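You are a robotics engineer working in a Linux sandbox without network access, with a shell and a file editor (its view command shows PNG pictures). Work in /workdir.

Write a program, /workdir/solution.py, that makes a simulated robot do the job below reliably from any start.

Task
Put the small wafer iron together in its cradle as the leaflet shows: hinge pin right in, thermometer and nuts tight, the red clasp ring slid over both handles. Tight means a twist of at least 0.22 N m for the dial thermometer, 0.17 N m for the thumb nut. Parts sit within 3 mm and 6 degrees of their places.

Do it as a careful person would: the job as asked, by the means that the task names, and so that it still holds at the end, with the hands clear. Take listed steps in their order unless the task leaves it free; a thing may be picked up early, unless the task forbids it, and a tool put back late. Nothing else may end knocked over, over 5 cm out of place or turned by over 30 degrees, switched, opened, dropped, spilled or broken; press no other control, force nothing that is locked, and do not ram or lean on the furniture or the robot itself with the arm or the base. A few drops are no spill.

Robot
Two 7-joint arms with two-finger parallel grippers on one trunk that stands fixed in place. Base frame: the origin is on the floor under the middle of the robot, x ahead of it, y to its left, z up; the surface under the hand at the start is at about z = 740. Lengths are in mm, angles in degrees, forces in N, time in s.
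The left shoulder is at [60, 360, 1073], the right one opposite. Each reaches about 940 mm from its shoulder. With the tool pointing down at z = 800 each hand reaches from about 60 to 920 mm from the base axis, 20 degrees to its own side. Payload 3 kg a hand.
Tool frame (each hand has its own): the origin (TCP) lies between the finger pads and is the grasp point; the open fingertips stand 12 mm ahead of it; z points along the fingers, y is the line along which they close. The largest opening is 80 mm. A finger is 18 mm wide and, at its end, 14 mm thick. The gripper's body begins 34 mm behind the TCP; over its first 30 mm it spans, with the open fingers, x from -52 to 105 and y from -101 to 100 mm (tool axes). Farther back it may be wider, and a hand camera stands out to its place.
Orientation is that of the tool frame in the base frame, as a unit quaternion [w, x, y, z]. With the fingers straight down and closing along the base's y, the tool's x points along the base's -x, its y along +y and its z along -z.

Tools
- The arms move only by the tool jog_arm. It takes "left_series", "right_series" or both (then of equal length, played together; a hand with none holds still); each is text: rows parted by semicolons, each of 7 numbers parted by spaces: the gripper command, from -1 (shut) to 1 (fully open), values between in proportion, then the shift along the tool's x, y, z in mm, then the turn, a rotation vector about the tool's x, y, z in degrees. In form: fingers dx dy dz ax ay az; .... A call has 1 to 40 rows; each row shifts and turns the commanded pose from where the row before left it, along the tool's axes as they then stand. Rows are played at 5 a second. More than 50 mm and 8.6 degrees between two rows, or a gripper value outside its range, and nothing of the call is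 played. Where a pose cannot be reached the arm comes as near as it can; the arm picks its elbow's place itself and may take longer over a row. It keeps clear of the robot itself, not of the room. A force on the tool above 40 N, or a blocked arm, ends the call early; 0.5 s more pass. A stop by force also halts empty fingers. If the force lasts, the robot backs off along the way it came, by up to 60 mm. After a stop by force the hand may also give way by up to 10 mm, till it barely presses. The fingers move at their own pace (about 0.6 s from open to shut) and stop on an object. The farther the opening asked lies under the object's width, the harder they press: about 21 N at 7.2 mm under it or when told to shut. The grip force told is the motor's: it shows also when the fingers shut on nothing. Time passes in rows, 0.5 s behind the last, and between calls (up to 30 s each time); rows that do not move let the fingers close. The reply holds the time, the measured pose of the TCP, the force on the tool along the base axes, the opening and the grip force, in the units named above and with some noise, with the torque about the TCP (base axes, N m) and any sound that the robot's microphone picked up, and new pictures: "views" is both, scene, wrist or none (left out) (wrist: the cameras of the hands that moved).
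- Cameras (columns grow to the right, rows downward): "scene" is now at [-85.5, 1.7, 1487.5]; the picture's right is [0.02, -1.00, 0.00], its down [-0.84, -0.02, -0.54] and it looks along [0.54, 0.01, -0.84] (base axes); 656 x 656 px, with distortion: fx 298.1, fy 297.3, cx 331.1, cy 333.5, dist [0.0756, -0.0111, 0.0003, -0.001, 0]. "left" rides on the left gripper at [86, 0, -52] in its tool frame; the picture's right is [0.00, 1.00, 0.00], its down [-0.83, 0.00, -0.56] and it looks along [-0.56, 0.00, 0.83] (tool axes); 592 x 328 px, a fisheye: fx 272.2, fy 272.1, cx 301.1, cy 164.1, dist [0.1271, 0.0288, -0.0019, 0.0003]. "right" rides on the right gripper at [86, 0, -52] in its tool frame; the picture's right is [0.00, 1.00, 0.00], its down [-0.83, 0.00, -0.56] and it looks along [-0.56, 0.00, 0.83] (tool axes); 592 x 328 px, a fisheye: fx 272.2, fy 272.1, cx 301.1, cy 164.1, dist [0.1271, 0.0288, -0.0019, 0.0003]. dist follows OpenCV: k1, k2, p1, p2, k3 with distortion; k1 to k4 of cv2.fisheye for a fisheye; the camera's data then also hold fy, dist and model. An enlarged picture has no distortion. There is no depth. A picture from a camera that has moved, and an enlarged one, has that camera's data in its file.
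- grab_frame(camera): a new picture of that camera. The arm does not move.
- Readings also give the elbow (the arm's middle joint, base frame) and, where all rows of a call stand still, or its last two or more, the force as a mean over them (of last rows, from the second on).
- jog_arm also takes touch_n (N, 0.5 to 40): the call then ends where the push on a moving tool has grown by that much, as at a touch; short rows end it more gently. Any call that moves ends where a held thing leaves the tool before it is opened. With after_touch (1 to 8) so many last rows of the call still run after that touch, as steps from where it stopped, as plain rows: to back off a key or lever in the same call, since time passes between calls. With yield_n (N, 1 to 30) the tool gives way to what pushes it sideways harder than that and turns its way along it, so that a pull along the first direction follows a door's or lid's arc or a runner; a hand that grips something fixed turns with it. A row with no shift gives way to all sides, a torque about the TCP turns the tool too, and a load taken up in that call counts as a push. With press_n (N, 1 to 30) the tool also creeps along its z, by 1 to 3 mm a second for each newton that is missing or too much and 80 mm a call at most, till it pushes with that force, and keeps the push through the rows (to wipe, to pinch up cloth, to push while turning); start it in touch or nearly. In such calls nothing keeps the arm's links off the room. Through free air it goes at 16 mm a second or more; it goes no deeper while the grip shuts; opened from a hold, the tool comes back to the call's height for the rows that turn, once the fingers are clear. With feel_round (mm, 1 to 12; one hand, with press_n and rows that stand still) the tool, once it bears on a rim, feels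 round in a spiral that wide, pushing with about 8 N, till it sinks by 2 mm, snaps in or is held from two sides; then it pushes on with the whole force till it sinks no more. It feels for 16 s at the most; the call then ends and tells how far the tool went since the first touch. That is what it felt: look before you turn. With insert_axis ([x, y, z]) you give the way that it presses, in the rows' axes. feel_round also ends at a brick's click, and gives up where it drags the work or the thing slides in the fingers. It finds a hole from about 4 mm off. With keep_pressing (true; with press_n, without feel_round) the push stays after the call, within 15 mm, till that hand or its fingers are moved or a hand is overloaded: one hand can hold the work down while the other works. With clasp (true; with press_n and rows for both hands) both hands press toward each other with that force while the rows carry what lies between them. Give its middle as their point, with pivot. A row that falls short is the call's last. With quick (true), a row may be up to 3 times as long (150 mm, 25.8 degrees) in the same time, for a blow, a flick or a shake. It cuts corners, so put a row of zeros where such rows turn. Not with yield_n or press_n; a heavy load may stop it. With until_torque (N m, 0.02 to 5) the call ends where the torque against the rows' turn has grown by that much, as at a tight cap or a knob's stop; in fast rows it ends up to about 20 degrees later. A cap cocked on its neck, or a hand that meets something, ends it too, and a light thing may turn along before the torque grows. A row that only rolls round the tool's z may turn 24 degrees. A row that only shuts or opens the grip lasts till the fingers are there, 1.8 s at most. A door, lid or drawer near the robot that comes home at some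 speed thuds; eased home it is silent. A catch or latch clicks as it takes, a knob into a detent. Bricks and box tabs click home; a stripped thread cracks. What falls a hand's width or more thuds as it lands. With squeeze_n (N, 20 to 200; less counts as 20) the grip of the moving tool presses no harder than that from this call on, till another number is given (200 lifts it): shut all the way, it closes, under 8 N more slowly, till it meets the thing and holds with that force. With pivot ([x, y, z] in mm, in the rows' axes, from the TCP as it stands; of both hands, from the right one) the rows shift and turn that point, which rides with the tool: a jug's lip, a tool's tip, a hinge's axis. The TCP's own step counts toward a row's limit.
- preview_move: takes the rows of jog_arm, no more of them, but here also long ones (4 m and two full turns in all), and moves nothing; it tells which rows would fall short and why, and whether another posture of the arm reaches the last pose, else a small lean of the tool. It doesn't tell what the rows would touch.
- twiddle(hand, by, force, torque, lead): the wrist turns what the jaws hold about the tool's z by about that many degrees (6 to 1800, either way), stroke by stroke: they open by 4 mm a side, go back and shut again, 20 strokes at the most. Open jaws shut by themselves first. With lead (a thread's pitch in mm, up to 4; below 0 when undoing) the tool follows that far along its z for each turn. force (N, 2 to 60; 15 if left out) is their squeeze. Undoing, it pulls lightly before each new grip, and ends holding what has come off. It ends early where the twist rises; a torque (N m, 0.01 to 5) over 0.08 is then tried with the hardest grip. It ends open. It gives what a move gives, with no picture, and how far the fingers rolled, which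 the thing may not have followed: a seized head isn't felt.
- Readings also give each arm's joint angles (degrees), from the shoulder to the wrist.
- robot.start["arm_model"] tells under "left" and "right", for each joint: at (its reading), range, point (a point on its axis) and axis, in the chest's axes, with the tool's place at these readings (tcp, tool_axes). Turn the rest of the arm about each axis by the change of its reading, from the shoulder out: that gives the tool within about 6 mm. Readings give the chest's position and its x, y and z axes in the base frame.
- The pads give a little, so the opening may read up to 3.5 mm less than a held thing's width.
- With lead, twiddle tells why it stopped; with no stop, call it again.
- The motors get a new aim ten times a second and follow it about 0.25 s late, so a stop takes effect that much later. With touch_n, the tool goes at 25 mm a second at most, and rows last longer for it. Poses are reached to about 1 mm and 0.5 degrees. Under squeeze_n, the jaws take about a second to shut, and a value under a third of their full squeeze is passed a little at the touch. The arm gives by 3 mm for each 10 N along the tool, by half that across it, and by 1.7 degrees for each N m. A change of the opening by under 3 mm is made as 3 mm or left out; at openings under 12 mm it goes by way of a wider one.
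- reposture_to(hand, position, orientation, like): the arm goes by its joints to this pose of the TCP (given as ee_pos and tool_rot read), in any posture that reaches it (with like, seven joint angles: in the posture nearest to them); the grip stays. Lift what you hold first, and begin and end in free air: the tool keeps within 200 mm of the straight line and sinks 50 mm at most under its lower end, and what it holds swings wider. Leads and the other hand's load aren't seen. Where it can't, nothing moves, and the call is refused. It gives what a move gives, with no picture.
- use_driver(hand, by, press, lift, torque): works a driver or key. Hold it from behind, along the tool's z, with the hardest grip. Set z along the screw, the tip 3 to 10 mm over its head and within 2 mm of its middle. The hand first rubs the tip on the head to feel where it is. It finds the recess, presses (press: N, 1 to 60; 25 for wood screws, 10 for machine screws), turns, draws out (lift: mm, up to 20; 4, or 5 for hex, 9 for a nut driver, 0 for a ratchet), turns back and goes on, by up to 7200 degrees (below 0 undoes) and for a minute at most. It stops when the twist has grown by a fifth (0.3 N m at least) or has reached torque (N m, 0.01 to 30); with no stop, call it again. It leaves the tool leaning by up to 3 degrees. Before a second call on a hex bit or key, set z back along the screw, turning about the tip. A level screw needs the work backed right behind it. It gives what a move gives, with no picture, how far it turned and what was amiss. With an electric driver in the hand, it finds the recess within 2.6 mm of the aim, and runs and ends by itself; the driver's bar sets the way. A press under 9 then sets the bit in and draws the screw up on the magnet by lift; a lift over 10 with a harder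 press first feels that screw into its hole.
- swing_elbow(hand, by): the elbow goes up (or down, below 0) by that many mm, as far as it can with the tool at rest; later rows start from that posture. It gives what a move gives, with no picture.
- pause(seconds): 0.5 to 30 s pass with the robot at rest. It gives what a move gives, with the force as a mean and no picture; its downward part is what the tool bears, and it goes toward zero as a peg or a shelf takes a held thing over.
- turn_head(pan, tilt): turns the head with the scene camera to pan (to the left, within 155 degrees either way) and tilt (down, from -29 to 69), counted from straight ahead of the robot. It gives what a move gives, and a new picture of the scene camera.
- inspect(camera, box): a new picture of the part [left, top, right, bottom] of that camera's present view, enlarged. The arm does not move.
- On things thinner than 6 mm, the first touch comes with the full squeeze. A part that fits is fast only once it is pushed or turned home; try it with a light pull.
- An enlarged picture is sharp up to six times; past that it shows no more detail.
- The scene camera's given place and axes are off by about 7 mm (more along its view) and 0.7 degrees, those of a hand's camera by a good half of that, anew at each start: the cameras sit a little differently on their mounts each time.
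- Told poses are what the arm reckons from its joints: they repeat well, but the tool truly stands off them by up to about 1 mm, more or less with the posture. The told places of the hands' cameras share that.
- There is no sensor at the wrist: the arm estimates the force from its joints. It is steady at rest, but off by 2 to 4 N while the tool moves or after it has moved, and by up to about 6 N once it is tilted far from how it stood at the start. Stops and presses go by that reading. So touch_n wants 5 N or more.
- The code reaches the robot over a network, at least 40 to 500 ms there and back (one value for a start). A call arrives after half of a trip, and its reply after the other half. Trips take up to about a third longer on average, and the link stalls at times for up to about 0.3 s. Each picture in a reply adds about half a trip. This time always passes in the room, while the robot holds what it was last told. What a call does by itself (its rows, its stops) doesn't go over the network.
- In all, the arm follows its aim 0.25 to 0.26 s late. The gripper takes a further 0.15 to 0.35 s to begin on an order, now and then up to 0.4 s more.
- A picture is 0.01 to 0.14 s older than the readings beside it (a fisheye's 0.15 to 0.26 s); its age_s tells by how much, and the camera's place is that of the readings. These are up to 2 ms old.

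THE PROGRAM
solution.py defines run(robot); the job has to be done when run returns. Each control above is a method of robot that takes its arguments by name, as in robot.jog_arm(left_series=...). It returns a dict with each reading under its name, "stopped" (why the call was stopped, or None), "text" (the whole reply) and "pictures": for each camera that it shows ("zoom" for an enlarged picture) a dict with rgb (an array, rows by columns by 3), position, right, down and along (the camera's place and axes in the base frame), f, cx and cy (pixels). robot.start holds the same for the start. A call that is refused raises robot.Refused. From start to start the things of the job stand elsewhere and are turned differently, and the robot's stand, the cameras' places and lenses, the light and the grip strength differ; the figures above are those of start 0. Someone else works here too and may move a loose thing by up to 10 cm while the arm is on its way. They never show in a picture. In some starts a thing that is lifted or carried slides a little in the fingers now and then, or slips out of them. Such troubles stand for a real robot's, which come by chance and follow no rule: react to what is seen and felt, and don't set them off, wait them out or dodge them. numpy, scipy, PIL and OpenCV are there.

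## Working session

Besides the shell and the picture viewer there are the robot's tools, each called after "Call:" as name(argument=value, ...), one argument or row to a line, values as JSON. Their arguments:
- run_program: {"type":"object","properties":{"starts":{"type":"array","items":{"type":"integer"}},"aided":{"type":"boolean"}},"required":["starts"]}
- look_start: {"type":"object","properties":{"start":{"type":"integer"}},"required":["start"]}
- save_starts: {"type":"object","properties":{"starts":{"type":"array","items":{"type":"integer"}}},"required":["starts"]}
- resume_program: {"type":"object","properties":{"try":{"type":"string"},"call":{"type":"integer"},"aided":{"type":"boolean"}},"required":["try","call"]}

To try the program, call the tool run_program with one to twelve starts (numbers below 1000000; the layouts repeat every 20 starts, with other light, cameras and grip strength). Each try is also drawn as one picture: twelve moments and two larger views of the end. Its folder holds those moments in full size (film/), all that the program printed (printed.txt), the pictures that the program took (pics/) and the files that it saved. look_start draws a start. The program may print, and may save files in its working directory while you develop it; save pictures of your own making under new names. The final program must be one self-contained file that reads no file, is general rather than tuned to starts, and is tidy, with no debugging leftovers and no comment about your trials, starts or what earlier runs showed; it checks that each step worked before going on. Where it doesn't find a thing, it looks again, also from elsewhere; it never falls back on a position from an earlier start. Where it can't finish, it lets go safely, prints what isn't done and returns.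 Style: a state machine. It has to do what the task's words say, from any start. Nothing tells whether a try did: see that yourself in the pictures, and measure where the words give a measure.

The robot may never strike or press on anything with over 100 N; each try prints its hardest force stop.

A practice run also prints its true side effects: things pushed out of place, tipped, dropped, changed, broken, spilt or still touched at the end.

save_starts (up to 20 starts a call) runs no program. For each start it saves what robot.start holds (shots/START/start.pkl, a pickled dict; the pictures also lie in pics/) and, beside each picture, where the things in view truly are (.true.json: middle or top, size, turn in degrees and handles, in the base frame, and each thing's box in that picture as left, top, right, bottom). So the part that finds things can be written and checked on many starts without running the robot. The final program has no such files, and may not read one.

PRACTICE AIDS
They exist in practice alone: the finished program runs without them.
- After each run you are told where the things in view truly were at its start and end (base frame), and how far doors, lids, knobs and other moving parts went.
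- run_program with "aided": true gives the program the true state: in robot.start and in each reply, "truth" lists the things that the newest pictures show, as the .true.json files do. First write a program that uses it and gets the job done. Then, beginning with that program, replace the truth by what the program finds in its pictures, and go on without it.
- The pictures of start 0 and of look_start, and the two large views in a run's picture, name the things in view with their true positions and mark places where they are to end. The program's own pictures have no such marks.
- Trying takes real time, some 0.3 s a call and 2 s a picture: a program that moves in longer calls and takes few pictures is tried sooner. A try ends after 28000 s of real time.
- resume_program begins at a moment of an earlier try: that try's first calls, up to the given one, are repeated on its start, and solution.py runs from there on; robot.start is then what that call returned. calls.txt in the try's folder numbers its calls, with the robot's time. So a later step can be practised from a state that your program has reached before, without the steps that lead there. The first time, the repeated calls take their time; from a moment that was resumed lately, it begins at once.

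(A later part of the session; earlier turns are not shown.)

Call:
run_program(
  starts=[80,81,82,83,84,85,88,89,66,71,57,70],
)

```text
start 80: the program ran to its end; ended at 1129 s after 331 calls; force stops 0; side effects: none; picture: runs/031_start80/film.png
truly, at the start (base frame, mm): upper baking plate middle [404.0, 263.0, 766.0], turned 86.0 degrees; hinge pin middle [424.0, -180.0, 756.0], turned -90.0 degrees; heat cover middle [663.0, 319.0, 751.0], turned -4.0 degrees; handle grip middle [588.0, -387.0, 747.0], turned 124.0 degrees; clasp ring middle [447.0, -456.0, 754.0], turned 149.0 degrees; heat spacer middle [364.0, -48.0, 745.0], turned -113.0 degrees; heat spacer middle [477.0, -66.0, 745.0], turned -14.0 degrees; dial thermometer middle [643.0, -254.0, 752.0], turned 140.0 degrees; thumb nut middle [457.0, -250.0, 754.0], turned -90.0 degrees; thumb nut middle [414.0, -399.0, 746.0], turned 157.0 degrees; iron parts board middle [427.0, -245.0, 746.0], turned -90.0 degrees; small iron lower half middle [592.0, -5.0, 779.0], turned -90.0 degrees; leaflet middle [823.0, -14.0, 873.0], turned -95.0 degrees; take-home box lid flap middle [502.0, -622.0, 741.0], turned to 0.0 degrees (shut 90.0, open 0.0)
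truly, at the end (base frame, mm): upper baking plate middle [592.0, -5.0, 801.0], turned -90.0 degrees; hinge pin middle [586.0, 171.0, 784.0], turned -91.0 degrees; heat cover middle [592.0, 76.0, 799.0], turned -34.0 degrees; handle grip middle [591.0, -98.0, 805.0], turned 90.0 degrees; clasp ring middle [592.0, -166.0, 778.0], turned -88.0 degrees; heat spacer middle [592.0, -68.0, 793.0], turned -96.0 degrees; heat spacer middle [591.0, -128.0, 793.0], turned 15.0 degrees; dial thermometer middle [592.0, 77.0, 822.0], turned 149.0 degrees; thumb nut middle [592.0, -68.0, 818.0], turned -86.0 degrees; thumb nut middle [592.0, -128.0, 818.0], turned 176.0 degrees; gas knob middle [371.0, 635.0, 768.0], turned -90.0 degrees; knob rest middle [377.0, 635.0, 746.0], turned -90.0 degrees; take-home box left lid wing middle [399.0, -717.0, 741.0], turned to 0.0 degrees (shut 90.0, open 0.0); burner cup middle [467.0, 605.0, 766.0], turned -90.0 degrees; take-home box left back ear middle [389.0, -824.0, 741.0], turned to 0.0 degrees (shut 90.0, open 0.0); burner cap middle [412.0, 535.0, 748.0], turned -90.0 degrees
truly, parts that move: take-home box lid flap turns from 90 (shut) to 0 (open) degrees: 0 at the start, 0 to 0 on the way, 0 at the end; take-home box left lid wing turns from 90 (shut) to 0 (open) degrees: 0 at the start, 0 to 0 on the way, 0 at the end; take-home box left back ear turns from 90 (shut) to 0 (open) degrees: 0 at the start, 0 to 0 on the way, 0 at the end; take-home box lid turns from 90 (shut) to 0 (open) degrees: 0 at the start, 0 to 0 on the way, 0 at the end; take-home box right lid wing turns from 90 (shut) to 0 (open) degrees: 0 at the start, 0 to 0 on the way, 0 at the end
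The wafer iron is put together.

start 81: the program ran to its end; ended at 1144 s after 338 calls; force stops 0; side effects: none; picture: runs/031_start81/film.png
truly, at the start (base frame, mm): upper baking plate middle [407.0, 176.0, 766.0], turned 98.0 degrees; hinge pin middle [410.0, -259.0, 756.0], turned -85.0 degrees; heat cover middle [610.0, 190.0, 751.0], turned -96.0 degrees; handle grip middle [602.0, -399.0, 747.0], turned 96.0 degrees; clasp ring middle [449.0, -501.0, 754.0], turned 122.0 degrees; heat spacer middle [677.0, -170.0, 745.0], turned -20.0 degrees; heat spacer middle [426.0, -107.0, 745.0], turned 28.0 degrees; dial thermometer middle [754.0, -281.0, 752.0], turned -158.0 degrees; thumb nut middle [450.0, -326.0, 754.0], turned -85.0 degrees; thumb nut middle [487.0, -408.0, 754.0], turned -44.0 degrees; small iron lower half middle [592.0, -105.0, 779.0], turned -90.0 degrees; leaflet middle [835.0, -11.0, 873.0], turned -94.0 degrees; iron parts board middle [420.0, -324.0, 746.0], turned -85.0 degrees; pan support middle [622.0, 477.0, 775.0], turned -90.0 degrees; pan support middle [662.0, 477.0, 775.0], turned -90.0 degrees; pan support middle [582.0, 477.0, 775.0], turned -90.0 degrees
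truly, at the end (base frame, mm): upper baking plate middle [591.0, -105.0, 801.0], turned -90.0 degrees; hinge pin middle [585.0, 70.0, 784.0], turned 90.0 degrees; heat cover middle [592.0, -23.0, 799.0], turned -111.0 degrees; handle grip middle [591.0, -198.0, 805.0], turned 91.0 degrees; clasp ring middle [592.0, -266.0, 778.0], turned -90.0 degrees; heat spacer middle [591.0, -169.0, 793.0], turned 57.0 degrees; heat spacer middle [591.0, -228.0, 793.0], turned 11.0 degrees; dial thermometer middle [591.0, -23.0, 822.0], turned -153.0 degrees; thumb nut middle [591.0, -168.0, 818.0], turned -84.0 degrees; thumb nut middle [591.0, -228.0, 818.0], turned -47.0 degrees; gas knob middle [371.0, 535.0, 768.0], turned -90.0 degrees; take-home box left lid wing middle [398.0, -818.0, 741.0], turned to 0.0 degrees (shut 90.0, open 0.0); knob rest middle [377.0, 535.0, 746.0], turned -90.0 degrees; take-home box lid flap middle [502.0, -722.0, 741.0], turned to 0.0 degrees (shut 90.0, open 0.0); burner cup middle [467.0, 505.0, 766.0], turned -90.0 degrees; take-home box lid middle [502.0, -820.0, 741.0], turned to 0.0 degrees (shut 90.0, open 0.0)
truly, parts that move: take-home box left lid wing turns from 90 (shut) to 0 (open) degrees: 0 at the start, 0 to 0 on the way, 0 at the end; take-home box lid flap turns from 90 (shut) to 0 (open) degrees: 0 at the start, 0 to 0 on the way, 0 at the end; take-home box lid turns from 90 (shut) to 0 (open) degrees: 0 at the start, 0 to 0 on the way, 0 at the end; take-home box left back ear turns from 90 (shut) to 0 (open) degrees: 0 at the start, 0 to 0 on the way, 0 at the end
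[77] grasp: the hinge pin has been moved
The wafer iron is put together.

start 82: the program ran to its end; ended at 1187 s after 357 calls; force stops 0; side effects: none; picture: runs/031_start82/film.png
truly, at the start (base frame, mm): upper baking plate middle [402.0, 94.0, 766.0], turned -93.0 degrees; hinge pin middle [412.0, -226.0, 756.0], turned -88.0 degrees; heat cover middle [599.0, 321.0, 751.0], turned 147.0 degrees; handle grip middle [574.0, -353.0, 747.0], turned -82.0 degrees; clasp ring middle [431.0, -516.0, 754.0], turned 176.0 degrees; heat spacer middle [437.0, -149.0, 745.0], turned -87.0 degrees; heat spacer middle [339.0, -385.0, 749.0], turned -157.0 degrees; dial thermometer middle [689.0, -359.0, 752.0], turned 32.0 degrees; thumb nut middle [455.0, -267.0, 754.0], turned -12.0 degrees; thumb nut middle [518.0, -489.0, 746.0], turned 9.0 degrees; iron parts board middle [417.0, -291.0, 746.0], turned -88.0 degrees; small iron lower half middle [592.0, -55.0, 779.0], turned -90.0 degrees; take-home box lid flap middle [502.0, -672.0, 741.0], turned to 0.0 degrees (shut 90.0, open 0.0)
truly, at the end (base frame, mm): upper baking plate middle [591.0, -55.0, 801.0], turned -90.0 degrees; hinge pin middle [586.0, 121.0, 784.0], turned -90.0 degrees; heat cover middle [592.0, 27.0, 799.0], turned 117.0 degrees; handle grip middle [592.0, -148.0, 805.0], turned -90.0 degrees; clasp ring middle [591.0, -216.0, 778.0], turned -90.0 degrees; heat spacer middle [591.0, -118.0, 793.0], turned -15.0 degrees; heat spacer middle [592.0, -177.0, 793.0], turned -161.0 degrees; dial thermometer middle [591.0, 27.0, 822.0], turned 49.0 degrees; thumb nut middle [592.0, -178.0, 818.0], turned -15.0 degrees; thumb nut middle [591.0, -118.0, 818.0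], turned 42.0 degrees; gas knob middle [371.0, 585.0, 768.0], turned -90.0 degrees; take-home box left lid wing middle [399.0, -767.0, 741.0], turned to 0.0 degrees (shut 90.0, open 0.0); knob rest middle [377.0, 585.0, 746.0], turned -90.0 degrees; burner cup middle [467.0, 555.0, 766.0], turned -90.0 degrees; take-home box left back ear middle [389.0, -874.0, 741.0], turned to 0.0 degrees (shut 90.0, open 0.0); take-home box lid flap middle [502.0, -672.0, 741.0], turned to 0.0 degrees (shut 90.0, open 0.0)
truly, parts that move: take-home box lid flap turns from 90 (shut) to 0 (open) degrees: 0 at the start, 0 to 0 on the way, 0 at the end; take-home box left lid wing turns from 90 (shut) to 0 (open) degrees: 0 at the start, 0 to 0 on the way, 0 at the end; take-home box left back ear turns from 90 (shut) to 0 (open) degrees: 0 at the start, 0 to 0 on the way, 0 at the end; take-home box lid turns from 90 (shut) to 0 (open) degrees: 0 at the start, 0 to 0 on the way, 0 at the end; take-home box back wall turns from 90 (shut) to 0 (open) degrees: -0 at the start, -0 to -0 on the way, -0 at the end; take-home box right lid wing turns from 90 (shut) to 0 (open) degrees: 0 at the start, 0 to 0 on the way, 0 at the end
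[154] push: the spacer stuck 31 mm short
[159] carry: the spacer has slipped in the fingers
[224] grasp: the handle grip has been moved
The wafer iron is put together.

start 83: the program ran to its end; ended at 1173 s after 331 calls; force stops 0; side effects: none; picture: runs/031_start83/film.png
truly, at the start (base frame, mm): upper baking plate middle [415.0, 167.0, 766.0], turned -88.0 degrees; hinge pin middle [424.0, -180.0, 756.0], turned -90.0 degrees; heat cover middle [616.0, 278.0, 751.0], turned -52.0 degrees; handle grip middle [630.0, -347.0, 747.0], turned 11.0 degrees; clasp ring middle [329.0, -263.0, 754.0], turned -164.0 degrees; heat spacer middle [373.0, -141.0, 753.0], turned -100.0 degrees; heat spacer middle [405.0, -435.0, 745.0], turned 57.0 degrees; dial thermometer middle [555.0, -271.0, 752.0], turned 15.0 degrees; thumb nut middle [441.0, -288.0, 754.0], turned 32.0 degrees; thumb nut middle [426.0, -357.0, 751.0], turned -176.0 degrees; iron parts board middle [427.0, -245.0, 746.0], turned -90.0 degrees; small iron lower half middle [592.0, -5.0, 779.0], turned -90.0 degrees; leaflet middle [847.0, -61.0, 873.0], turned -96.0 degrees
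truly, at the end (base frame, mm): upper baking plate middle [592.0, -5.0, 801.0], turned -90.0 degrees; hinge pin middle [586.0, 171.0, 784.0], turned -90.0 degrees; heat cover middle [592.0, 77.0, 799.0], turned -67.0 degrees; handle grip middle [591.0, -98.0, 805.0], turned 90.0 degrees; clasp ring middle [592.0, -166.0, 778.0], turned 90.0 degrees; heat spacer middle [591.0, -128.0, 793.0], turned -116.0 degrees; heat spacer middle [591.0, -67.0, 793.0], turned 103.0 degrees; dial thermometer middle [592.0, 77.0, 822.0], turned 20.0 degrees; thumb nut middle [592.0, -68.0, 818.0], turned 30.0 degrees; thumb nut middle [592.0, -128.0, 818.0], turned 152.0 degrees; gas knob middle [371.0, 635.0, 768.0], turned -90.0 degrees; knob rest middle [377.0, 635.0, 746.0], turned -90.0 degrees; take-home box left lid wing middle [398.0, -718.0, 741.0], turned to 0.0 degrees (shut 90.0, open 0.0); burner cup middle [467.0, 605.0, 766.0], turned -90.0 degrees; take-home box left back ear middle [389.0, -824.0, 741.0], turned to 0.0 degrees (shut 90.0, open 0.0); burner cap middle [412.0, 535.0, 748.0], turned -90.0 degrees
truly, parts that move: take-home box left lid wing turns from 90 (shut) to 0 (open) degrees: 0 at the start, 0 to 0 on the way, 0 at the end; take-home box left back ear turns from 90 (shut) to 0 (open) degrees: 0 at the start, 0 to 0 on the way, 0 at the end; take-home box lid turns from 90 (shut) to 0 (open) degrees: 0 at the start, 0 to 0 on the way, 0 at the end; take-home box lid flap turns from 90 (shut) to 0 (open) degrees: 0 at the start, 0 to 0 on the way, 0 at the end; take-home box back wall turns from 90 (shut) to 0 (open) degrees: -0 at the start, -0 to -0 on the way, -0 at the end
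The wafer iron is put together.

start 84: the program ran to its end; ended at 1099 s after 333 calls; force stops 0; side effects: none; picture: runs/031_start84/film.png
truly, at the start (base frame, mm): upper baking plate middle [342.0, 265.0, 766.0], turned -80.0 degrees; hinge pin middle [374.0, -130.0, 756.0], turned -90.0 degrees; heat cover middle [556.0, 345.0, 751.0], turned 155.0 degrees; handle grip middle [333.0, 2.0, 747.0], turned 92.0 degrees; clasp ring middle [294.0, -386.0, 754.0], turned -2.0 degrees; heat spacer middle [435.0, -3.0, 745.0], turned 83.0 degrees; heat spacer middle [471.0, -186.0, 745.0], turned -83.0 degrees; dial thermometer middle [535.0, -192.0, 752.0], turned -38.0 degrees; thumb nut middle [381.0, -168.0, 754.0], turned 37.0 degrees; thumb nut middle [436.0, -252.0, 754.0], turned 4.0 degrees; small iron lower half middle [542.0, 45.0, 779.0], turned -90.0 degrees; leaflet middle [795.0, 141.0, 873.0], turned -81.0 degrees; iron parts board middle [377.0, -195.0, 746.0], turned -90.0 degrees
truly, at the end (base frame, mm): upper baking plate middle [542.0, 45.0, 801.0], turned -89.0 degrees; hinge pin middle [533.0, 220.0, 784.0], turned -89.0 degrees; heat cover middle [541.0, 126.0, 799.0], turned 125.0 degrees; handle grip middle [543.0, -48.0, 805.0], turned 91.0 degrees; clasp ring middle [544.0, -116.0, 778.0], turned -89.0 degrees; heat spacer middle [542.0, -18.0, 793.0], turned -23.0 degrees; heat spacer middle [543.0, -78.0, 793.0], turned -6.0 degrees; dial thermometer middle [541.0, 127.0, 822.0], turned 5.0 degrees; thumb nut middle [543.0, -78.0, 818.0], turned 42.0 degrees; thumb nut middle [542.0, -18.0, 818.0], turned 3.0 degrees; gas knob middle [321.0, 685.0, 768.0], turned -90.0 degrees; burner cup middle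 [417.0, 655.0, 766.0], turned -90.0 degrees; knob rest middle [327.0, 685.0, 746.0], turned -90.0 degrees; take-home box left lid wing middle [349.0, -667.0, 741.0], turned to 0.0 degrees (shut 90.0, open 0.0); take-home box left back ear middle [339.0, -774.0, 741.0], turned to 0.0 degrees (shut 90.0, open 0.0); burner cap middle [362.0, 585.0, 748.0], turned -90.0 degrees
truly, parts that move: take-home box left lid wing turns from 90 (shut) to 0 (open) degrees: 0 at the start, 0 to 0 on the way, 0 at the end; take-home box left back ear turns from 90 (shut) to 0 (open) degrees: 0 at the start, 0 to 0 on the way, 0 at the end; take-home box lid turns from 90 (shut) to 0 (open) degrees: 0 at the start, 0 to 0 on the way, 0 at the end; take-home box back wall turns from 90 (shut) to 0 (open) degrees: -0 at the start, -0 to -0 on the way, -0 at the end; take-home box lid flap turns from 90 (shut) to 0 (open) degrees: 0 at the start, 0 to 0 on the way, 0 at the end
EXC IndexError('list index out of range')
[60] grasp: list index out of range
EXC IndexError('list index out of range')
[77] grasp: list index out of range
The wafer iron is put together.

start 85: the program ran to its end; ended at 1148 s after 360 calls; force stops 0; side effects: none; picture: runs/031_start85/film.png
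truly, at the start (base frame, mm): upper baking plate middle [485.0, 297.0, 766.0], turned 101.0 degrees; hinge pin middle [503.0, -160.0, 756.0], turned -90.0 degrees; heat cover middle [715.0, 232.0, 751.0], turned 63.0 degrees; handle grip middle [534.0, 15.0, 747.0], turned -76.0 degrees; clasp ring middle [609.0, -412.0, 754.0], turned 130.0 degrees; heat spacer middle [799.0, -258.0, 745.0], turned -61.0 degrees; heat spacer middle [488.0, -374.0, 745.0], turned 83.0 degrees; dial thermometer middle [730.0, -277.0, 752.0], turned -58.0 degrees; thumb nut middle [535.0, -230.0, 754.0], turned -90.0 degrees; thumb nut middle [537.0, -311.0, 754.0], turned -132.0 degrees; small iron lower half middle [692.0, -5.0, 779.0], turned -90.0 degrees; iron parts board middle [506.0, -225.0, 746.0], turned -90.0 degrees; take-home box lid flap middle [602.0, -622.0, 741.0], turned to 0.0 degrees (shut 90.0, open 0.0); leaflet middle [959.0, -17.0, 873.0], turned -96.0 degrees
truly, at the end (base frame, mm): upper baking plate middle [692.0, -5.0, 801.0], turned -90.0 degrees; hinge pin middle [686.0, 171.0, 784.0], turned 90.0 degrees; heat cover middle [692.0, 76.0, 799.0], turned 62.0 degrees; handle grip middle [692.0, -98.0, 805.0], turned -89.0 degrees; clasp ring middle [692.0, -166.0, 778.0], turned -91.0 degrees; heat spacer middle [691.0, -68.0, 793.0], turned -46.0 degrees; heat spacer middle [693.0, -128.0, 793.0], turned 99.0 degrees; dial thermometer middle [692.0, 77.0, 822.0], turned -41.0 degrees; thumb nut middle [692.0, -68.0, 818.0], turned -87.0 degrees; thumb nut middle [692.0, -128.0, 818.0], turned -129.0 degrees; gas knob middle [471.0, 635.0, 768.0], turned -90.0 degrees; knob rest middle [477.0, 635.0, 746.0], turned -90.0 degrees; take-home box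 left lid wing middle [499.0, -717.0, 741.0], turned to 0.0 degrees (shut 90.0, open 0.0); take-home box left back ear middle [489.0, -824.0, 741.0], turned to 0.0 degrees (shut 90.0, open 0.0); burner cup middle [567.0, 605.0, 766.0], turned -90.0 degrees; burner cap middle [512.0, 535.0, 748.0], turned -90.0 degrees
truly, parts that move: take-home box lid flap turns from 90 (shut) to 0 (open) degrees: 0 at the start, 0 to 0 on the way, 0 at the end; take-home box left lid wing turns from 90 (shut) to 0 (open) degrees: 0 at the start, 0 to 0 on the way, 0 at the end; take-home box left back ear turns from 90 (shut) to 0 (open) degrees: 0 at the start, 0 to 0 on the way, 0 at the end; take-home box left side turns from 90 (shut) to 0 (open) degrees: 0 at the start, 0 to 0 on the way, 0 at the end; take-home box lid turns from 90 (shut) to 0 (open) degrees: 0 at the start, 0 to 0 on the way, 0 at the end; take-home box right lid wing turns from 90 (shut) to 0 (open) degrees: 0 at the start, 0 to 0 on the way, 0 at the end
[82] grasp: the hinge pin has been moved
[302] check: the left arm did not get through: it fell short
The wafer iron is put together.

start 88: the program ran to its end; ended at 1230 s after 374 calls; force stops 0; side effects: none; picture: runs/031_start88/film.png
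truly, at the start (base frame, mm): upper baking plate middle [350.0, 230.0, 766.0], turned -87.0 degrees; hinge pin middle [360.0, -44.0, 756.0], turned -92.0 degrees; heat cover middle [579.0, 509.0, 751.0], turned -90.0 degrees; handle grip middle [562.0, -69.0, 747.0], turned -14.0 degrees; clasp ring middle [385.0, -332.0, 754.0], turned -178.0 degrees; heat spacer middle [477.0, 29.0, 745.0], turned -25.0 degrees; heat spacer middle [467.0, -135.0, 745.0], turned -115.0 degrees; dial thermometer middle [486.0, -240.0, 752.0], turned 91.0 degrees; thumb nut middle [368.0, -172.0, 754.0], turned 86.0 degrees; thumb nut middle [476.0, -327.0, 746.0], turned -106.0 degrees; small iron lower half middle [542.0, 95.0, 779.0], turned -90.0 degrees; leaflet middle [747.0, 140.0, 873.0], turned -93.0 degrees; iron parts board middle [362.0, -109.0, 746.0], turned -92.0 degrees
truly, at the end (base frame, mm): upper baking plate middle [541.0, 95.0, 801.0], turned -90.0 degrees; hinge pin middle [536.0, 271.0, 784.0], turned -93.0 degrees; heat cover middle [542.0, 177.0, 799.0], turned -120.0 degrees; handle grip middle [541.0, 2.0, 805.0], turned -91.0 degrees; clasp ring middle [541.0, -65.0, 778.0], turned 90.0 degrees; heat spacer middle [542.0, 31.0, 793.0], turned 110.0 degrees; heat spacer middle [540.0, -28.0, 793.0], turned -72.0 degrees; dial thermometer middle [542.0, 177.0, 822.0], turned 116.0 degrees; thumb nut middle [541.0, -28.0, 818.0], turned 83.0 degrees; thumb nut middle [541.0, 32.0, 818.0], turned -74.0 degrees; gas knob middle [321.0, 735.0, 768.0], turned -90.0 degrees; burner cup middle [417.0, 705.0, 766.0], turned -90.0 degrees; knob rest middle [327.0, 735.0, 746.0], turned -90.0 degrees; take-home box left back ear middle [339.0, -724.0, 741.0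], turned to 0.0 degrees (shut 90.0, open 0.0); burner cap middle [362.0, 635.0, 748.0], turned -90.0 degrees; take-home box left lid wing middle [349.0, -617.0, 741.0], turned to 0.0 degrees (shut 90.0, open 0.0)
truly, parts that move: take-home box left lid wing turns from 90 (shut) to 0 (open) degrees: 0 at the start, 0 to 0 on the way, 0 at the end; take-home box left back ear turns from 90 (shut) to 0 (open) degrees: 0 at the start, 0 to 0 on the way, 0 at the end; take-home box left side turns from 90 (shut) to 0 (open) degrees: 0 at the start, 0 to 0 on the way, 0 at the end; take-home box back wall turns from 90 (shut) to 0 (open) degrees: -0 at the start, -0 to -0 on the way, -0 at the end; take-home box lid turns from 90 (shut) to 0 (open) degrees: 0 at the start, 0 to 0 on the way, 0 at the end; take-home box lid flap turns from 90 (shut) to 0 (open) degrees: 0 at the start, 0 to 0 on the way, 0 at the end; take-home box right lid wing turns from 90 (shut) to 0 (open) degrees: 0 at the start, 0 to 0 on the way, 0 at the end
[292] grasp: the thumb nut has been moved
The wafer iron is put together.

start 89: the program ran to its end; ended at 1240 s after 324 calls; force stops 0; side effects: none; picture: runs/031_start89/film.png
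truly, at the start (base frame, mm): upper baking plate middle [459.0, 324.0, 766.0], turned -95.0 degrees; hinge pin middle [446.0, -75.0, 756.0], turned -87.0 degrees; heat cover middle [664.0, 363.0, 751.0], turned 90.0 degrees; handle grip middle [760.0, -276.0, 747.0], turned 114.0 degrees; clasp ring middle [545.0, -365.0, 754.0], turned -32.0 degrees; heat spacer middle [670.0, -107.0, 745.0], turned 171.0 degrees; heat spacer middle [421.0, 61.0, 745.0], turned -75.0 degrees; dial thermometer middle [735.0, -159.0, 752.0], turned 90.0 degrees; thumb nut middle [471.0, -160.0, 754.0], turned 105.0 degrees; thumb nut middle [514.0, -201.0, 754.0], turned -75.0 degrees; iron parts board middle [452.0, -140.0, 746.0], turned -87.0 degrees; small iron lower half middle [642.0, 95.0, 779.0], turned -90.0 degrees; pan support middle [592.0, 677.0, 775.0], turned -90.0 degrees; burner cap middle [462.0, 635.0, 748.0], turned -90.0 degrees; pan support middle [632.0, 677.0, 775.0], turned -90.0 degrees; pan support middle [672.0, 677.0, 775.0], turned -90.0 degrees
truly, at the end (base frame, mm): upper baking plate middle [642.0, 95.0, 801.0], turned -90.0 degrees; hinge pin middle [636.0, 271.0, 784.0], turned -91.0 degrees; heat cover middle [643.0, 177.0, 799.0], turned 89.0 degrees; handle grip middle [641.0, 2.0, 805.0], turned 90.0 degrees; clasp ring middle [642.0, -66.0, 778.0], turned 90.0 degrees; heat spacer middle [641.0, 31.0, 793.0], turned 127.0 degrees; heat spacer middle [641.0, -28.0, 793.0], turned -61.0 degrees; dial thermometer middle [642.0, 177.0, 822.0], turned -135.0 degrees; thumb nut middle [642.0, 32.0, 818.0], turned 93.0 degrees; thumb nut middle [641.0, -28.0, 818.0], turned -77.0 degrees; gas knob middle [421.0, 735.0, 768.0], turned -90.0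 degrees; knob rest middle [427.0, 735.0, 746.0], turned -90.0 degrees; take-home box left back ear middle [439.0, -724.0, 741.0], turned to 0.0 degrees (shut 90.0, open 0.0); burner cap middle [462.0, 635.0, 748.0], turned -90.0 degrees; take-home box left lid wing middle [449.0, -617.0, 741.0], turned to 0.0 degrees (shut 90.0, open 0.0); burner cup middle [517.0, 705.0, 766.0], turned -90.0 degrees
truly, parts that move: take-home box left back ear turns from 90 (shut) to 0 (open) degrees: 0 at the start, 0 to 0 on the way, 0 at the end; take-home box left lid wing turns from 90 (shut) to 0 (open) degrees: 0 at the start, 0 to 0 on the way, 0 at the end; take-home box left side turns from 90 (shut) to 0 (open) degrees: 0 at the start, 0 to 0 on the way, 0 at the end; take-home box back wall turns from 90 (shut) to 0 (open) degrees: -0 at the start, -0 to -0 on the way, -0 at the end; take-home box lid turns from 90 (shut) to 0 (open) degrees: 0 at the start, 0 to 0 on the way, 0 at the end; take-home box lid flap turns from 90 (shut) to 0 (open) degrees: 0 at the start, 0 to 0 on the way, 0 at the end; take-home box right lid wing turns from 90 (shut) to 0 (open) degrees: 0 at the start, 0 to 0 on the way, 0 at the end
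The wafer iron is put together.

start 66: the program ran to its end; ended at 1139 s after 370 calls; force stops 0; side effects: none; picture: runs/031_start66/film.png
truly, at the start (base frame, mm): upper baking plate middle [550.0, 193.0, 766.0], turned -91.0 degrees; hinge pin middle [550.0, -89.0, 756.0], turned -87.0 degrees; heat cover middle [777.0, 365.0, 751.0], turned 88.0 degrees; handle grip middle [908.0, -318.0, 747.0], turned 31.0 degrees; clasp ring middle [698.0, -252.0, 754.0], turned -142.0 degrees; heat spacer middle [665.0, -185.0, 745.0], turned 122.0 degrees; heat spacer middle [586.0, -322.0, 745.0], turned -111.0 degrees; dial thermometer middle [801.0, -189.0, 752.0], turned -107.0 degrees; thumb nut middle [611.0, -153.0, 754.0], turned 41.0 degrees; thumb nut middle [606.0, -261.0, 752.0], turned 77.0 degrees; iron parts board middle [556.0, -154.0, 746.0], turned -87.0 degrees; small iron lower half middle [742.0, 45.0, 779.0], turned -90.0 degrees; take-home box lid flap middle [652.0, -572.0, 741.0], turned to 0.0 degrees (shut 90.0, open 0.0); take-home box left lid wing middle [549.0, -667.0, 741.0], turned to 0.0 degrees (shut 90.0, open 0.0); take-home box lid middle [652.0, -670.0, 741.0], turned to 0.0 degrees (shut 90.0, open 0.0)
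truly, at the end (base frame, mm): upper baking plate middle [742.0, 45.0, 801.0], turned -90.0 degrees; hinge pin middle [735.0, 221.0, 784.0], turned 93.0 degrees; heat cover middle [742.0, 126.0, 799.0], turned 73.0 degrees; handle grip middle [742.0, -48.0, 805.0], turned 90.0 degrees; clasp ring middle [742.0, -115.0, 778.0], turned -90.0 degrees; heat spacer middle [742.0, -78.0, 793.0], turned 166.0 degrees; heat spacer middle [742.0, -18.0, 793.0], turned -78.0 degrees; dial thermometer middle [741.0, 127.0, 822.0], turned -86.0 degrees; thumb nut middle [742.0, -18.0, 818.0], turned 43.0 degrees; thumb nut middle [743.0, -78.0, 818.0], turned -123.0 degrees; gas knob middle [521.0, 685.0, 768.0], turned -90.0 degrees; knob rest middle [527.0, 685.0, 746.0], turned -90.0 degrees; take-home box left back ear middle [539.0, -774.0, 741.0], turned to 0.0 degrees (shut 90.0, open 0.0); take-home box left lid wing middle [549.0, -667.0, 741.0], turned to 0.0 degrees (shut 90.0, open 0.0); burner cap middle [562.0, 585.0, 748.0], turned -90.0 degrees; burner cup middle [617.0, 655.0, 766.0], turned -90.0 degrees
truly, parts that move: take-home box lid flap turns from 90 (shut) to 0 (open) degrees: 0 at the start, 0 to 0 on the way, 0 at the end; take-home box left lid wing turns from 90 (shut) to 0 (open) degrees: 0 at the start, 0 to 0 on the way, 0 at the end; take-home box lid turns from 90 (shut) to 0 (open) degrees: 0 at the start, 0 to 0 on the way, 0 at the end; take-home box left back ear turns from 90 (shut) to 0 (open) degrees: 0 at the start, 0 to 0 on the way, 0 at the end; take-home box left side turns from 90 (shut) to 0 (open) degrees: 0 at the start, 0 to 0 on the way, 0 at the end; take-home box right lid wing turns from 90 (shut) to 0 (open) degrees: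 0 at the start, 0 to 0 on the way, 0 at the end
[60] grasp: the hinge pin has been moved
[98] carry: the part has slipped out of the fingers
The wafer iron is put together.

start 71: the program ran to its end; ended at 1320 s after 467 calls; force stops 0; side effects: none; picture: runs/031_start71/film.png
truly, at the start (base frame, mm): upper baking plate middle [524.0, -24.0, 766.0], turned 99.0 degrees; hinge pin middle [561.0, -317.0, 756.0], turned -92.0 degrees; heat cover middle [851.0, 227.0, 751.0], turned 51.0 degrees; handle grip middle [693.0, -384.0, 747.0], turned 93.0 degrees; clasp ring middle [458.0, -428.0, 747.0], turned 167.0 degrees; heat spacer middle [805.0, -155.0, 745.0], turned 174.0 degrees; heat spacer middle [792.0, -238.0, 745.0], turned 108.0 degrees; dial thermometer middle [765.0, -409.0, 752.0], turned 151.0 degrees; thumb nut middle [606.0, -420.0, 754.0], turned 35.0 degrees; thumb nut middle [556.0, -492.0, 752.0], turned 94.0 degrees; iron parts board middle [562.0, -382.0, 746.0], turned -92.0 degrees; small iron lower half middle [742.0, -105.0, 779.0], turned -90.0 degrees
truly, at the end (base frame, mm): upper baking plate middle [742.0, -105.0, 801.0], turned -90.0 degrees; hinge pin middle [736.0, 71.0, 784.0], turned -90.0 degrees; heat cover middle [742.0, -24.0, 799.0], turned -10.0 degrees; handle grip middle [742.0, -198.0, 805.0], turned 90.0 degrees; clasp ring middle [741.0, -266.0, 778.0], turned -90.0 degrees; heat spacer middle [742.0, -228.0, 793.0], turned -152.0 degrees; dial thermometer middle [742.0, -23.0, 822.0], turned 162.0 degrees; thumb nut middle [742.0, -168.0, 818.0], turned 36.0 degrees; thumb nut middle [742.0, -228.0, 818.0], turned -130.0 degrees; gas knob middle [521.0, 535.0, 768.0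], turned -90.0 degrees; take-home box left lid wing middle [548.0, -818.0, 741.0], turned to 0.0 degrees (shut 90.0, open 0.0); knob rest middle [527.0, 535.0, 746.0], turned -90.0 degrees
truly, parts that move: take-home box left lid wing turns from 90 (shut) to 0 (open) degrees: 0 at the start, 0 to 0 on the way, 0 at the end; take-home box left back ear turns from 90 (shut) to 0 (open) degrees: 0 at the start, 0 to 0 on the way, 0 at the end; take-home box lid flap turns from 90 (shut) to 0 (open) degrees: 0 at the start, 0 to 0 on the way, 0 at the end; take-home box right lid wing turns from 90 (shut) to 0 (open) degrees: 0 at the start, 0 to 0 on the way, 0 at the end; take-home box lid turns from 90 (shut) to 0 (open) degrees: 0 at the start, 0 to 0 on the way, 0 at the end
[12] find_iron: the iron is not in sight
[26] find_iron: the iron is not in sight
[40] find_iron: the iron is not in sight
[54] find_iron: the iron is not in sight
[68] find_iron: the iron is not in sight
[202] grasp: the heat cover has been moved
The wafer iron is put together.

start 57: the program ran to its end; ended at 1203 s after 349 calls; force stops 0; side effects: none; picture: runs/031_start57/film.png
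truly, at the start (base frame, mm): upper baking plate middle [415.0, 173.0, 766.0], turned -88.0 degrees; hinge pin middle [424.0, -123.0, 756.0], turned -95.0 degrees; heat cover middle [690.0, 332.0, 751.0], turned 6.0 degrees; handle grip middle [570.0, -257.0, 747.0], turned -87.0 degrees; clasp ring middle [363.0, -391.0, 754.0], turned -40.0 degrees; heat spacer middle [427.0, -91.0, 753.0], turned -2.0 degrees; heat spacer middle [470.0, -45.0, 745.0], turned -160.0 degrees; dial thermometer middle [660.0, -230.0, 752.0], turned 63.0 degrees; thumb nut middle [472.0, -201.0, 754.0], turned -68.0 degrees; thumb nut middle [469.0, -334.0, 746.0], turned -123.0 degrees; small iron lower half middle [592.0, 45.0, 779.0], turned -90.0 degrees; iron parts board middle [421.0, -188.0, 746.0], turned -95.0 degrees; leaflet middle [824.0, -34.0, 873.0], turned -91.0 degrees; take-home box lid flap middle [502.0, -572.0, 741.0], turned to 0.0 degrees (shut 90.0, open 0.0)
truly, at the end (base frame, mm): upper baking plate middle [592.0, 45.0, 801.0], turned -90.0 degrees; hinge pin middle [584.0, 221.0, 784.0], turned -90.0 degrees; heat cover middle [592.0, 127.0, 799.0], turned -25.0 degrees; handle grip middle [592.0, -48.0, 805.0], turned -89.0 degrees; clasp ring middle [591.0, -115.0, 778.0], turned -90.0 degrees; heat spacer middle [592.0, -78.0, 793.0], turned 73.0 degrees; heat spacer middle [592.0, -17.0, 793.0], turned -144.0 degrees; dial thermometer middle [591.0, 127.0, 822.0], turned 86.0 degrees; thumb nut middle [592.0, -78.0, 818.0], turned -69.0 degrees; thumb nut middle [592.0, -18.0, 818.0], turned -105.0 degrees; gas knob middle [371.0, 685.0, 768.0], turned -90.0 degrees; knob rest middle [377.0, 685.0, 746.0], turned -90.0 degrees; take-home box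 left lid wing middle [399.0, -667.0, 741.0], turned to 0.0 degrees (shut 90.0, open 0.0); burner cup middle [467.0, 655.0, 766.0], turned -90.0 degrees; take-home box left back ear middle [389.0, -774.0, 741.0], turned to 0.0 degrees (shut 90.0, open 0.0); burner cap middle [412.0, 585.0, 748.0], turned -90.0 degrees
truly, parts that move: take-home box lid flap turns from 90 (shut) to 0 (open) degrees: 0 at the start, 0 to 0 on the way, 0 at the end; take-home box left lid wing turns from 90 (shut) to 0 (open) degrees: 0 at the start, 0 to 0 on the way, 0 at the end; take-home box left back ear turns from 90 (shut) to 0 (open) degrees: 0 at the start, 0 to 0 on the way, 0 at the end; take-home box left side turns from 90 (shut) to 0 (open) degrees: 0 at the start, 0 to 0 on the way, 0 at the end; take-home box lid turns from 90 (shut) to 0 (open) degrees: 0 at the start, 0 to 0 on the way, 0 at the end; take-home box back wall turns from 90 (shut) to 0 (open) degrees: -0 at the start, -0 to -0 on the way, -0 at the end
[89] push: the hinge pin stuck 50 mm short
[95] carry: the seat of the hinge pin is not in sight
The wafer iron is put together.

start 70: the program ran to its end; ended at 1102 s after 342 calls; force stops 0; side effects: none; picture: runs/031_start70/film.png
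truly, at the start (base frame, mm): upper baking plate middle [519.0, 160.0, 766.0], turned -90.0 degrees; hinge pin middle [497.0, -168.0, 756.0], turned -85.0 degrees; heat cover middle [731.0, 300.0, 751.0], turned -75.0 degrees; handle grip middle [667.0, -369.0, 747.0], turned 163.0 degrees; clasp ring middle [410.0, -306.0, 747.0], turned 172.0 degrees; heat spacer middle [518.0, -92.0, 745.0], turned -112.0 degrees; heat spacer middle [572.0, -295.0, 753.0], turned 163.0 degrees; dial thermometer middle [638.0, -270.0, 752.0], turned -115.0 degrees; thumb nut middle [518.0, -274.0, 754.0], turned 62.0 degrees; thumb nut middle [532.0, -325.0, 754.0], turned -100.0 degrees; iron parts board middle [506.0, -233.0, 746.0], turned -85.0 degrees; small iron lower half middle [692.0, -5.0, 779.0], turned -90.0 degrees; take-home box lid flap middle [602.0, -622.0, 741.0], turned to 0.0 degrees (shut 90.0, open 0.0); leaflet middle [928.0, -33.0, 873.0], turned -97.0 degrees
truly, at the end (base frame, mm): upper baking plate middle [691.0, -5.0, 801.0], turned -90.0 degrees; hinge pin middle [686.0, 171.0, 784.0], turned -92.0 degrees; heat cover middle [692.0, 76.0, 799.0], turned -104.0 degrees; handle grip middle [691.0, -98.0, 805.0], turned -90.0 degrees; clasp ring middle [692.0, -165.0, 778.0], turned -90.0 degrees; heat spacer middle [691.0, -128.0, 793.0], turned -127.0 degrees; heat spacer middle [691.0, -68.0, 793.0], turned -166.0 degrees; dial thermometer middle [691.0, 77.0, 822.0], turned -124.0 degrees; thumb nut middle [692.0, -128.0, 818.0], turned 48.0 degrees; thumb nut middle [691.0, -68.0, 818.0], turned -88.0 degrees; gas knob middle [471.0, 635.0, 768.0], turned -90.0 degrees; knob rest middle [477.0, 635.0, 746.0], turned -90.0 degrees; take-home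 box left lid wing middle [499.0, -717.0, 741.0], turned to 0.0 degrees (shut 90.0, open 0.0); take-home box left back ear middle [489.0, -824.0, 741.0], turned to 0.0 degrees (shut 90.0, open 0.0); burner cup middle [567.0, 605.0, 766.0], turned -90.0 degrees; burner cap middle [512.0, 535.0, 748.0], turned -90.0 degrees
truly, parts that move: take-home box lid flap turns from 90 (shut) to 0 (open) degrees: 0 at the start, 0 to 0 on the way, 0 at the end; take-home box left lid wing turns from 90 (shut) to 0 (open) degrees: 0 at the start, 0 to 0 on the way, 0 at the end; take-home box left back ear turns from 90 (shut) to 0 (open) degrees: 0 at the start, 0 to 0 on the way, 0 at the end; take-home box left side turns from 90 (shut) to 0 (open) degrees: 0 at the start, 0 to 0 on the way, 0 at the end; take-home box lid turns from 90 (shut) to 0 (open) degrees: 0 at the start, 0 to 0 on the way, 0 at the end; take-home box right lid wing turns from 90 (shut) to 0 (open) degrees: 0 at the start, 0 to 0 on the way, 0 at the end
[12] find_iron: the iron is not in sight
[61] carry: the part has slipped out of the fingers
The wafer iron is put together.
```

```bash
cd /workdir; grep -n -B3 -A12 "Traceback" runs/031_start84/log.txt | cut -c1-220 | head -80; echo; head -60 runs/031_start71/log.txt | cut -c1-200
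```

```text
66-  #58 t=121 r n3 [541.3 126.3 833.9] err [-0.11  0.54  0.37] [ 0.   0.  -0.2] F [-0.2  0.6  0.5] J [  32   42   16   95  -15   45 -126] w 36.5 0.1 
67-  #59 t=124 r n13 {'touch_n': 8} [541.9 126.2 801. ] err [ 0.49  0.44 -0.53] [ 0.  -0.1 -0.2] F [-0.9  0.6  1.5] J [  32   46   15   94  -16   43 -126] w 36.5 0.2 
68-  #60 t=126 r n1 [541.9 126.1 801. ] err [ 0.49  0.34 -0.53] [ 0.  -0.1 -0.2] F [-1.1 -0.6  2. ] J [  32   46   15   94  -16   43 -126] w 21.4 39.6 
69:!! trouble Traceback (most recent call last):
70-  File "solution.py", line 1831, in drive
71-    try: state=state()
72-               ~~~~~^^
73-  File "solution.py", line 1512, in grasp
74-    self.plan = plan._replace(take=part.lying(T, bench.free_spots(self.thing)[0]) @ inv(T) @ take)
75-                                                 ~~~~~~~~~~~~~~~~~~~~~~~~~~~~^^^
76-IndexError: list index out of range
77-
78-== recover upper plate (call 60)
79-  #63 t=130 r n9 [541.8 125.8 830.1] err [ 0.   -0.3   0.68] [0.1 0.1 0. ] F [-0.7 -0.1 -4.2] J [  31   43   16   95  -15   45 -126] w 21.4 39.8 
80-== carry upper plate (call 63)
81-  #64 t=133 r n7 [504.8 125.  829. ] err [ 0.02 -0.24 -0.42] [-0.  -0.1  0.3] F [-0.6  0.4 -4.2] J [  32   39   17  102  -16   42 -122] w 21.4 39.7 
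--
99-  #75 t=156 r n3 [540.9 125.3 834.2] err [-0.08 -0.27  0.71] [-0.1  0.1  0.1] F [-0.4  0.7  0.2] J [ 59  42 -16  95  15  46  36] w 36.5 0.0 
100-  #76 t=159 r n14 {'touch_n': 8} [540.8 125.3 801.9] err [-0.18 -0.27  0.41] [-0.1  0.1  0.1] F [ 0.2  0.4 -0.9] J [ 59  46 -15  94  16  43  35] w 36.5 0.0 
101-  #77 t=160 r n1 [540.7 125.2 802. ] err [-0.28 -0.37  0.51] [-0.1  0.1  0.1] F [-0.4  0.5 -0.4] J [ 59  46 -15  94  16  43  35] w 21.4 39.7 
102:!! trouble Traceback (most recent call last):
103-  File "solution.py", line 1831, in drive
104-    try: state=state()
105-               ~~~~~^^
106-  File "solution.py", line 1512, in grasp
107-    self.plan = plan._replace(take=part.lying(T, bench.free_spots(self.thing)[0]) @ inv(T) @ take)
108-                                                 ~~~~~~~~~~~~~~~~~~~~~~~~~~~~^^^
109-IndexError: list index out of range
110-
111-== recover upper plate (call 77)
112-  #80 t=165 r n9 [540.8 124.9 829.7] err [ 0.1  -0.3  -0.51] [ 0.1  0.  -0. ] F [ 0.2  0.3 -5.8] J [ 59  42 -16  95  15  45  36] w 21.4 39.8 
113-== carry upper plate (call 80)
114-  #81 t=167 r n7 [574.3 124.8 829.9] err [-0.04  0.56 -0.48] [ 0.1 -0.   0.2] F [-0.1  0.5 -3.8] J [ 56  46 -15  88  15  48  36] w 21.4 39.9 

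== find_iron  (call 0)
  #1 t=4 l n19 [ 299.3  700.9 1050.4] err [-0.7  0.9  0.4] [-0.1  0.  -0.1] F [ 0.3  1.1 -0.4] J [ -5 -31 -47 143 -25  62 -35] w 80.2 0.1 
  #2 t=7 r n12 [ 299.5 -699.9 1049.2] err [-0.5  0.1 -0.8] [0. 0. 0.] F [-1.2  0.4  0.2] J [-20 -26 -33 144 -16  59 -42] w 80.2 0.0 
    fit lower half [2] [26.5  -2.48  0.   -0.    0.   -2.87] 0.49
    fit lower half [2] [-3.5  -2.43  0.   -0.    0.   -2.87] 0.49
    fit lower half [2] [56.48 -2.44  0.   -0.    0.   -2.86] 0.49
    fit lower half [3] [21.75  9.84 -0.   -0.    0.    1.81] 0.27
    fit lower half [3] [-8.17  9.73 -0.   -0.    0.    1.82] 0.27
    fit lower half [3] [51.77  9.79 -0.   -0.    0.    1.8 ] 0.28
    fit lower half [5] [26.66 -2.54  0.   -0.    0.   -2.87] 0.49
    fit lower half [5] [-3.34 -2.54  0.   -0.    0.   -2.87] 0.49
    fit lower half [5] [56.65 -2.57  0.   -0.    0.   -2.87] 0.49
    fit lower half [6] [ 8.32 10.83 -0.   -0.    0.   -3.19] 0.18
    fit lower half [6] [-18.58  10.86  -0.     0.     0.    -2.9 ] 0.15
    fit lower half [6] [ 27.54   9.84   0.    -0.    -0.   -12.64] 0.2
    fit lower half [8] [26.49 -2.47  0.   -0.    0.   -2.87] 0.49
    fit lower half [8] [-3.49 -2.47  0.   -0.    0.   -2.88] 0.49
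    fit lower half [8] [56.49 -2.49  0.   -0.    0.   -2.88] 0.49
    fit lower half [9] [21.89  5.51 -0.   -0.    0.    1.79] 0.28
    fit lower half [9] [-8.07  5.44 -0.   -0.    0.    1.81] 0.28
    fit lower half [9] [51.86  5.5  -0.   -0.    0.    1.78] 0.28
!! trouble the iron is not in sight
== recover  (call 12)
== find_iron  (call 14)
  #15 t=18 l n2 [ 300.5  699.8 1050.7] err [ 0.5 -0.2  0.7] [-0.   0.1 -0. ] F [ 0.7  1.6 -0.1] J [ -5 -31 -47 143 -25  62 -34] w 80.2 0.0 
  #16 t=19 r n2 [ 300.5 -700.  1050.2] err [0.5 0.  0.2] [0. 0. 0.] F [-1.3 -0.7  0. ] J [-20 -26 -33 144 -16  59 -42] w 80.2 0.2 
    fit lower half [11] [26.4  -2.5   0.   -0.    0.   -2.88] 0.49
    fit lower half [11] [-3.6  -2.55  0.   -0.    0.   -2.88] 0.49
    fit lower half [11] [56.39 -2.49  0.   -0.    0.   -2.88] 0.49
    fit lower half [12] [21.92  9.5  -0.   -0.    0.    1.78] 0.28
    fit lower half [12] [-8.02  9.55 -0.   -0.    0.    1.8 ] 0.28
    fit lower half [12] [51.89  9.5  -0.   -0.    0.    1.77] 0.28
    fit lower half [14] [26.63 -2.36  0.   -0.    0.   -2.87] 0.49
    fit lower half [14] [-3.35 -2.39  0.   -0.    0.   -2.87] 0.49
    fit lower half [14] [56.64 -2.25  0.   -0.    0.   -2.87] 0.49
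    fit lower half [15] [ 8.45 10.86 -0.    0.    0.   -3.04] 0.17
    fit lower half [15] [-18.44  10.78  -0.     0.     0.    -2.86] 0.15
    fit lower half [15] [ 27.6    9.88   0.    -0.    -0.   -12.74] 0.2
    fit lower half [17] [26.51 -2.08  0.   -0.    0.   -2.88] 0.49
    fit lower half [17] [-3.48 -2.12  0.   -0.    0.   -2.88] 0.49
    fit lower half [17] [56.51 -2.1   0.   -0.    0.   -2.88] 0.49
    fit lower half [18] [21.86  5.46 -0.   -0.    0.    1.8 ] 0.27
    fit lower half [18] [-8.04  5.46 -0.   -0.    0.    1.8 ] 0.28
    fit lower half [18] [51.84  5.49 -0.   -0.    0.    1.78] 0.28
!! trouble the iron is not in sight
== recover  (call 26)
== find_iron  (call 28)
  #29 t=29 l n2 [ 299.5  699.9 1049.4] err [-0.5 -0.1 -0.6] [ 0.  -0.5 -0. ] F [-0.1  1.  -0.4] J [ -5 -32 -47 144 -26  62 -34] w 80.2 0.0 
  #30 t=30 r n2 [ 299.3 -700.1 1050.3] err [-0.7 -0.1  0.3] [0. 0. 0.] F [-1.7 -1.3 -1.1] J [-20 -26 -33 144 -16  59 -42] w 80.2 0.2 
    fit lower half [20] [26.52 -2.22  0.   -0.    0.   -2.88] 0.49
    fit lower half [20] [-3.46 -2.2   0.   -0.    0.   -2.88] 0.49
    fit lower half [20] [56.52 -2.11  0.   -0.    0.   -2.87] 0.49
    fit lower half [21] [21.93  9.45 -0.   -0.    0.    1.77] 0.29
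    fit lower half [21] [-8.03  9.42 -0.   -0.    0.    1.77] 0.29
    fit lower half [21] [51.83  9.39 -0.   -0.    0.    1.77] 0.28
    fit lower half [23] [26.7  -2.43  0.   -0.    0.   -2.88] 0.49
    fit lower half [23] [-3.28 -2.51  0.   -0.    0.   -2.89] 0.49
    fit lower half [23] [56.69 -2.47  0.   -0.    0.   -2.88] 0.49
    fit lower half [24] [ 9.54 11.05 -0.    0.   -0.   -3.01] 0.14
    fit lower half [24] [-18.59  10.85  -0.     0.     0.    -2.9 ] 0.15
```

```bash
cd /workdir; cat dev/lg.sh dev/around.sh; cat dev/ofl.py; grep -n "hinge pin" runs/031_start57/log.txt | cut -c1-220 | grep -E "==|best"
```

```text
#!/bin/bash
# compact log
grep -v -E "^  #[0-9]+ t=[0-9]+ [lr] n[0-9]+ \[.*[0-9] $" /workdir/runs/$1/log.txt | sed -E 's/ +/ /g; s/\[ /[/g; s/ \]/]/g; s/ \((left|right) hand\)//; s/the force on the tool changed by as much as was asked.*/TOUCH/; s/; the commanded pose is now the measured one//; s/ T \[[^]]*\]//' | cut -c1-${2:-230}
#!/bin/bash
# around.sh TRY fromcall tocall [width]
/workdir/dev/lg.sh $1 ${4:-170} | awk -v a=$2 -v b=$3 '/^== /{match($0,/call [0-9]+/); c=substr($0,RSTART+5,RLENGTH-5)+0} c>=a && c<=b' | grep -v -E "^ (stock|fit (lower|upper))" | sed -E 's/\{.touch_n.: ([0-9.]+)\}/T\1/; s/ \(call ([0-9]+)\)/ @\1/; s/stopped in row [0-9]+: //'
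# offline helpers on logged runs
import sys,pickle,cv2,numpy as np,time
sys.path.insert(0,'/workdir/dev')
from sol import *
import vw
np.set_printoptions(precision=2,suppress=True,linewidth=200)
PARTS={p.name:p for p in (LOWER,PLATE,PIN,COVER,DIAL,SPACER,GRIP,NUT,RING,BOARD,LEAFLET)}
def pp(T): return f'{T[:3,3].round(1)} r{rotation_of(T).round(1)}'
_c={}
def view(t,n):
    if t not in _c: _c[t]=vw.load(t)
    v=_c[t][0][n]
    w=View(dict(rgb=cv2.imdecode(v['png'],1)[...,::-1].copy(),f=v['f'],cx=v['cx'],cy=v['cy']),v['camera'],v['wood'],v['tool'],v['focus']); w.n=n; w.raw=v
    return w
def fitpose(t,n,name):
    view(t,n); return [f[4] for f in _c[t][1] if f[0]==n and f[1]==name][-1]
class Dummy: n=0
def job_at(t,call):
    import sol
    class U(pickle.Unpickler):
        def persistent_load(s,k):
            return PARTS[k[1]] if k[0]=='part' else k[1] if k[0]=='state' else Dummy() if k[0]=='robot' else np.zeros(k[1],np.uint8) if k[0]=='img' else getattr(sol,k[1])
    d,name,_,_=U(open(f'/workdir/runs/{t}/snap/{call}.pkl','rb')).load()
    job=Job.__new__(Job); job.__dict__.update(d); return job
def show(v,items,size=520,crop=1.0,raw=False):
    fits=[(v.n,f'{part.name}{i}',m,v.outline((scr.unseen() if scr else 0)+part.edges.at(T),inv(v.camera))[1],None) for i,(part,T,m,scr) in enumerate(items)]
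    return vw.tile(v.raw,fits,size,raw,crop)
83:== measure hinge pin (call 70)
89:    best hinge pin [29, 30] [ 423.4 -121.8  755.2] z [ 1.   -0.08  0.  ] 0.85 of [0.84] 
90:== grasp hinge pin (call 77)
97:== carry hinge pin (call 83)
103:== push hinge pin (call 87)
107:== recover hinge pin (call 89)
109:== carry hinge pin (call 92)
114:== recover hinge pin (call 95)
115:== set_down hinge pin (call 97)
120:== choose hinge pin (call 101)
122:== measure hinge pin (call 101)
128:    best hinge pin [37, 38] [ 424.8 -121.4  754.8] z [ 1.   -0.08  0.  ] 0.86 of [0.86] 
129:== grasp hinge pin (call 107)
136:== carry hinge pin (call 113)
144:== push hinge pin (call 119)
148:== check hinge pin (call 122)
151:    best hinge pin [42] [587.  220.2 784.5] z [ 1.   -0.    0.01] 0.9 of [0.9  0.88 0.87] [0.4 0.9]
152:== choose hinge pin (call 123)
222:== review hinge pin (call 171)
224:== check hinge pin (call 173)
228:    best hinge pin [57] [585.8 219.8 784.3] z [ 1.   -0.01  0.  ] 0.95 of [0.94 0.91 0.91] [0.9 0.7]
229:== choose hinge pin (call 176)
362:== review hinge pin (call 268)
364:== check hinge pin (call 269)
368:    best hinge pin [86] [584.5 219.3 784.3] z [ 1.   -0.02 -0.01] 0.89 of [0.88 0.77 0.39] [2.1 0.8]
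370:== grasp hinge pin (call 271)
376:== push hinge pin (call 276)
380:== check hinge pin (call 279)
383:    best hinge pin [88] [587.  219.2 784.7] z [ 1.   -0.01  0.01] 0.95 of [0.95 0.93 0.93] [0.4 0.2]
384:== choose hinge pin (call 280)
420:== review hinge pin (call 304)
421:== check hinge pin (call 304)
425:    best hinge pin [96] [586.  220.1 784.2] z [ 1. -0. -0.] 0.9 of [0.84 0.84 0.75] [1.2 1. ]
426:== choose hinge pin (call 306)
476:== review hinge pin (call 339)
479:== check hinge pin (call 343)
483:    best hinge pin [106] [583.4 221.4 784.2] z [ 1.  0. -0.] 0.88 of [0.85 0.85 0.51] [1.1 0.8]
484:== choose hinge pin (call 346)
```

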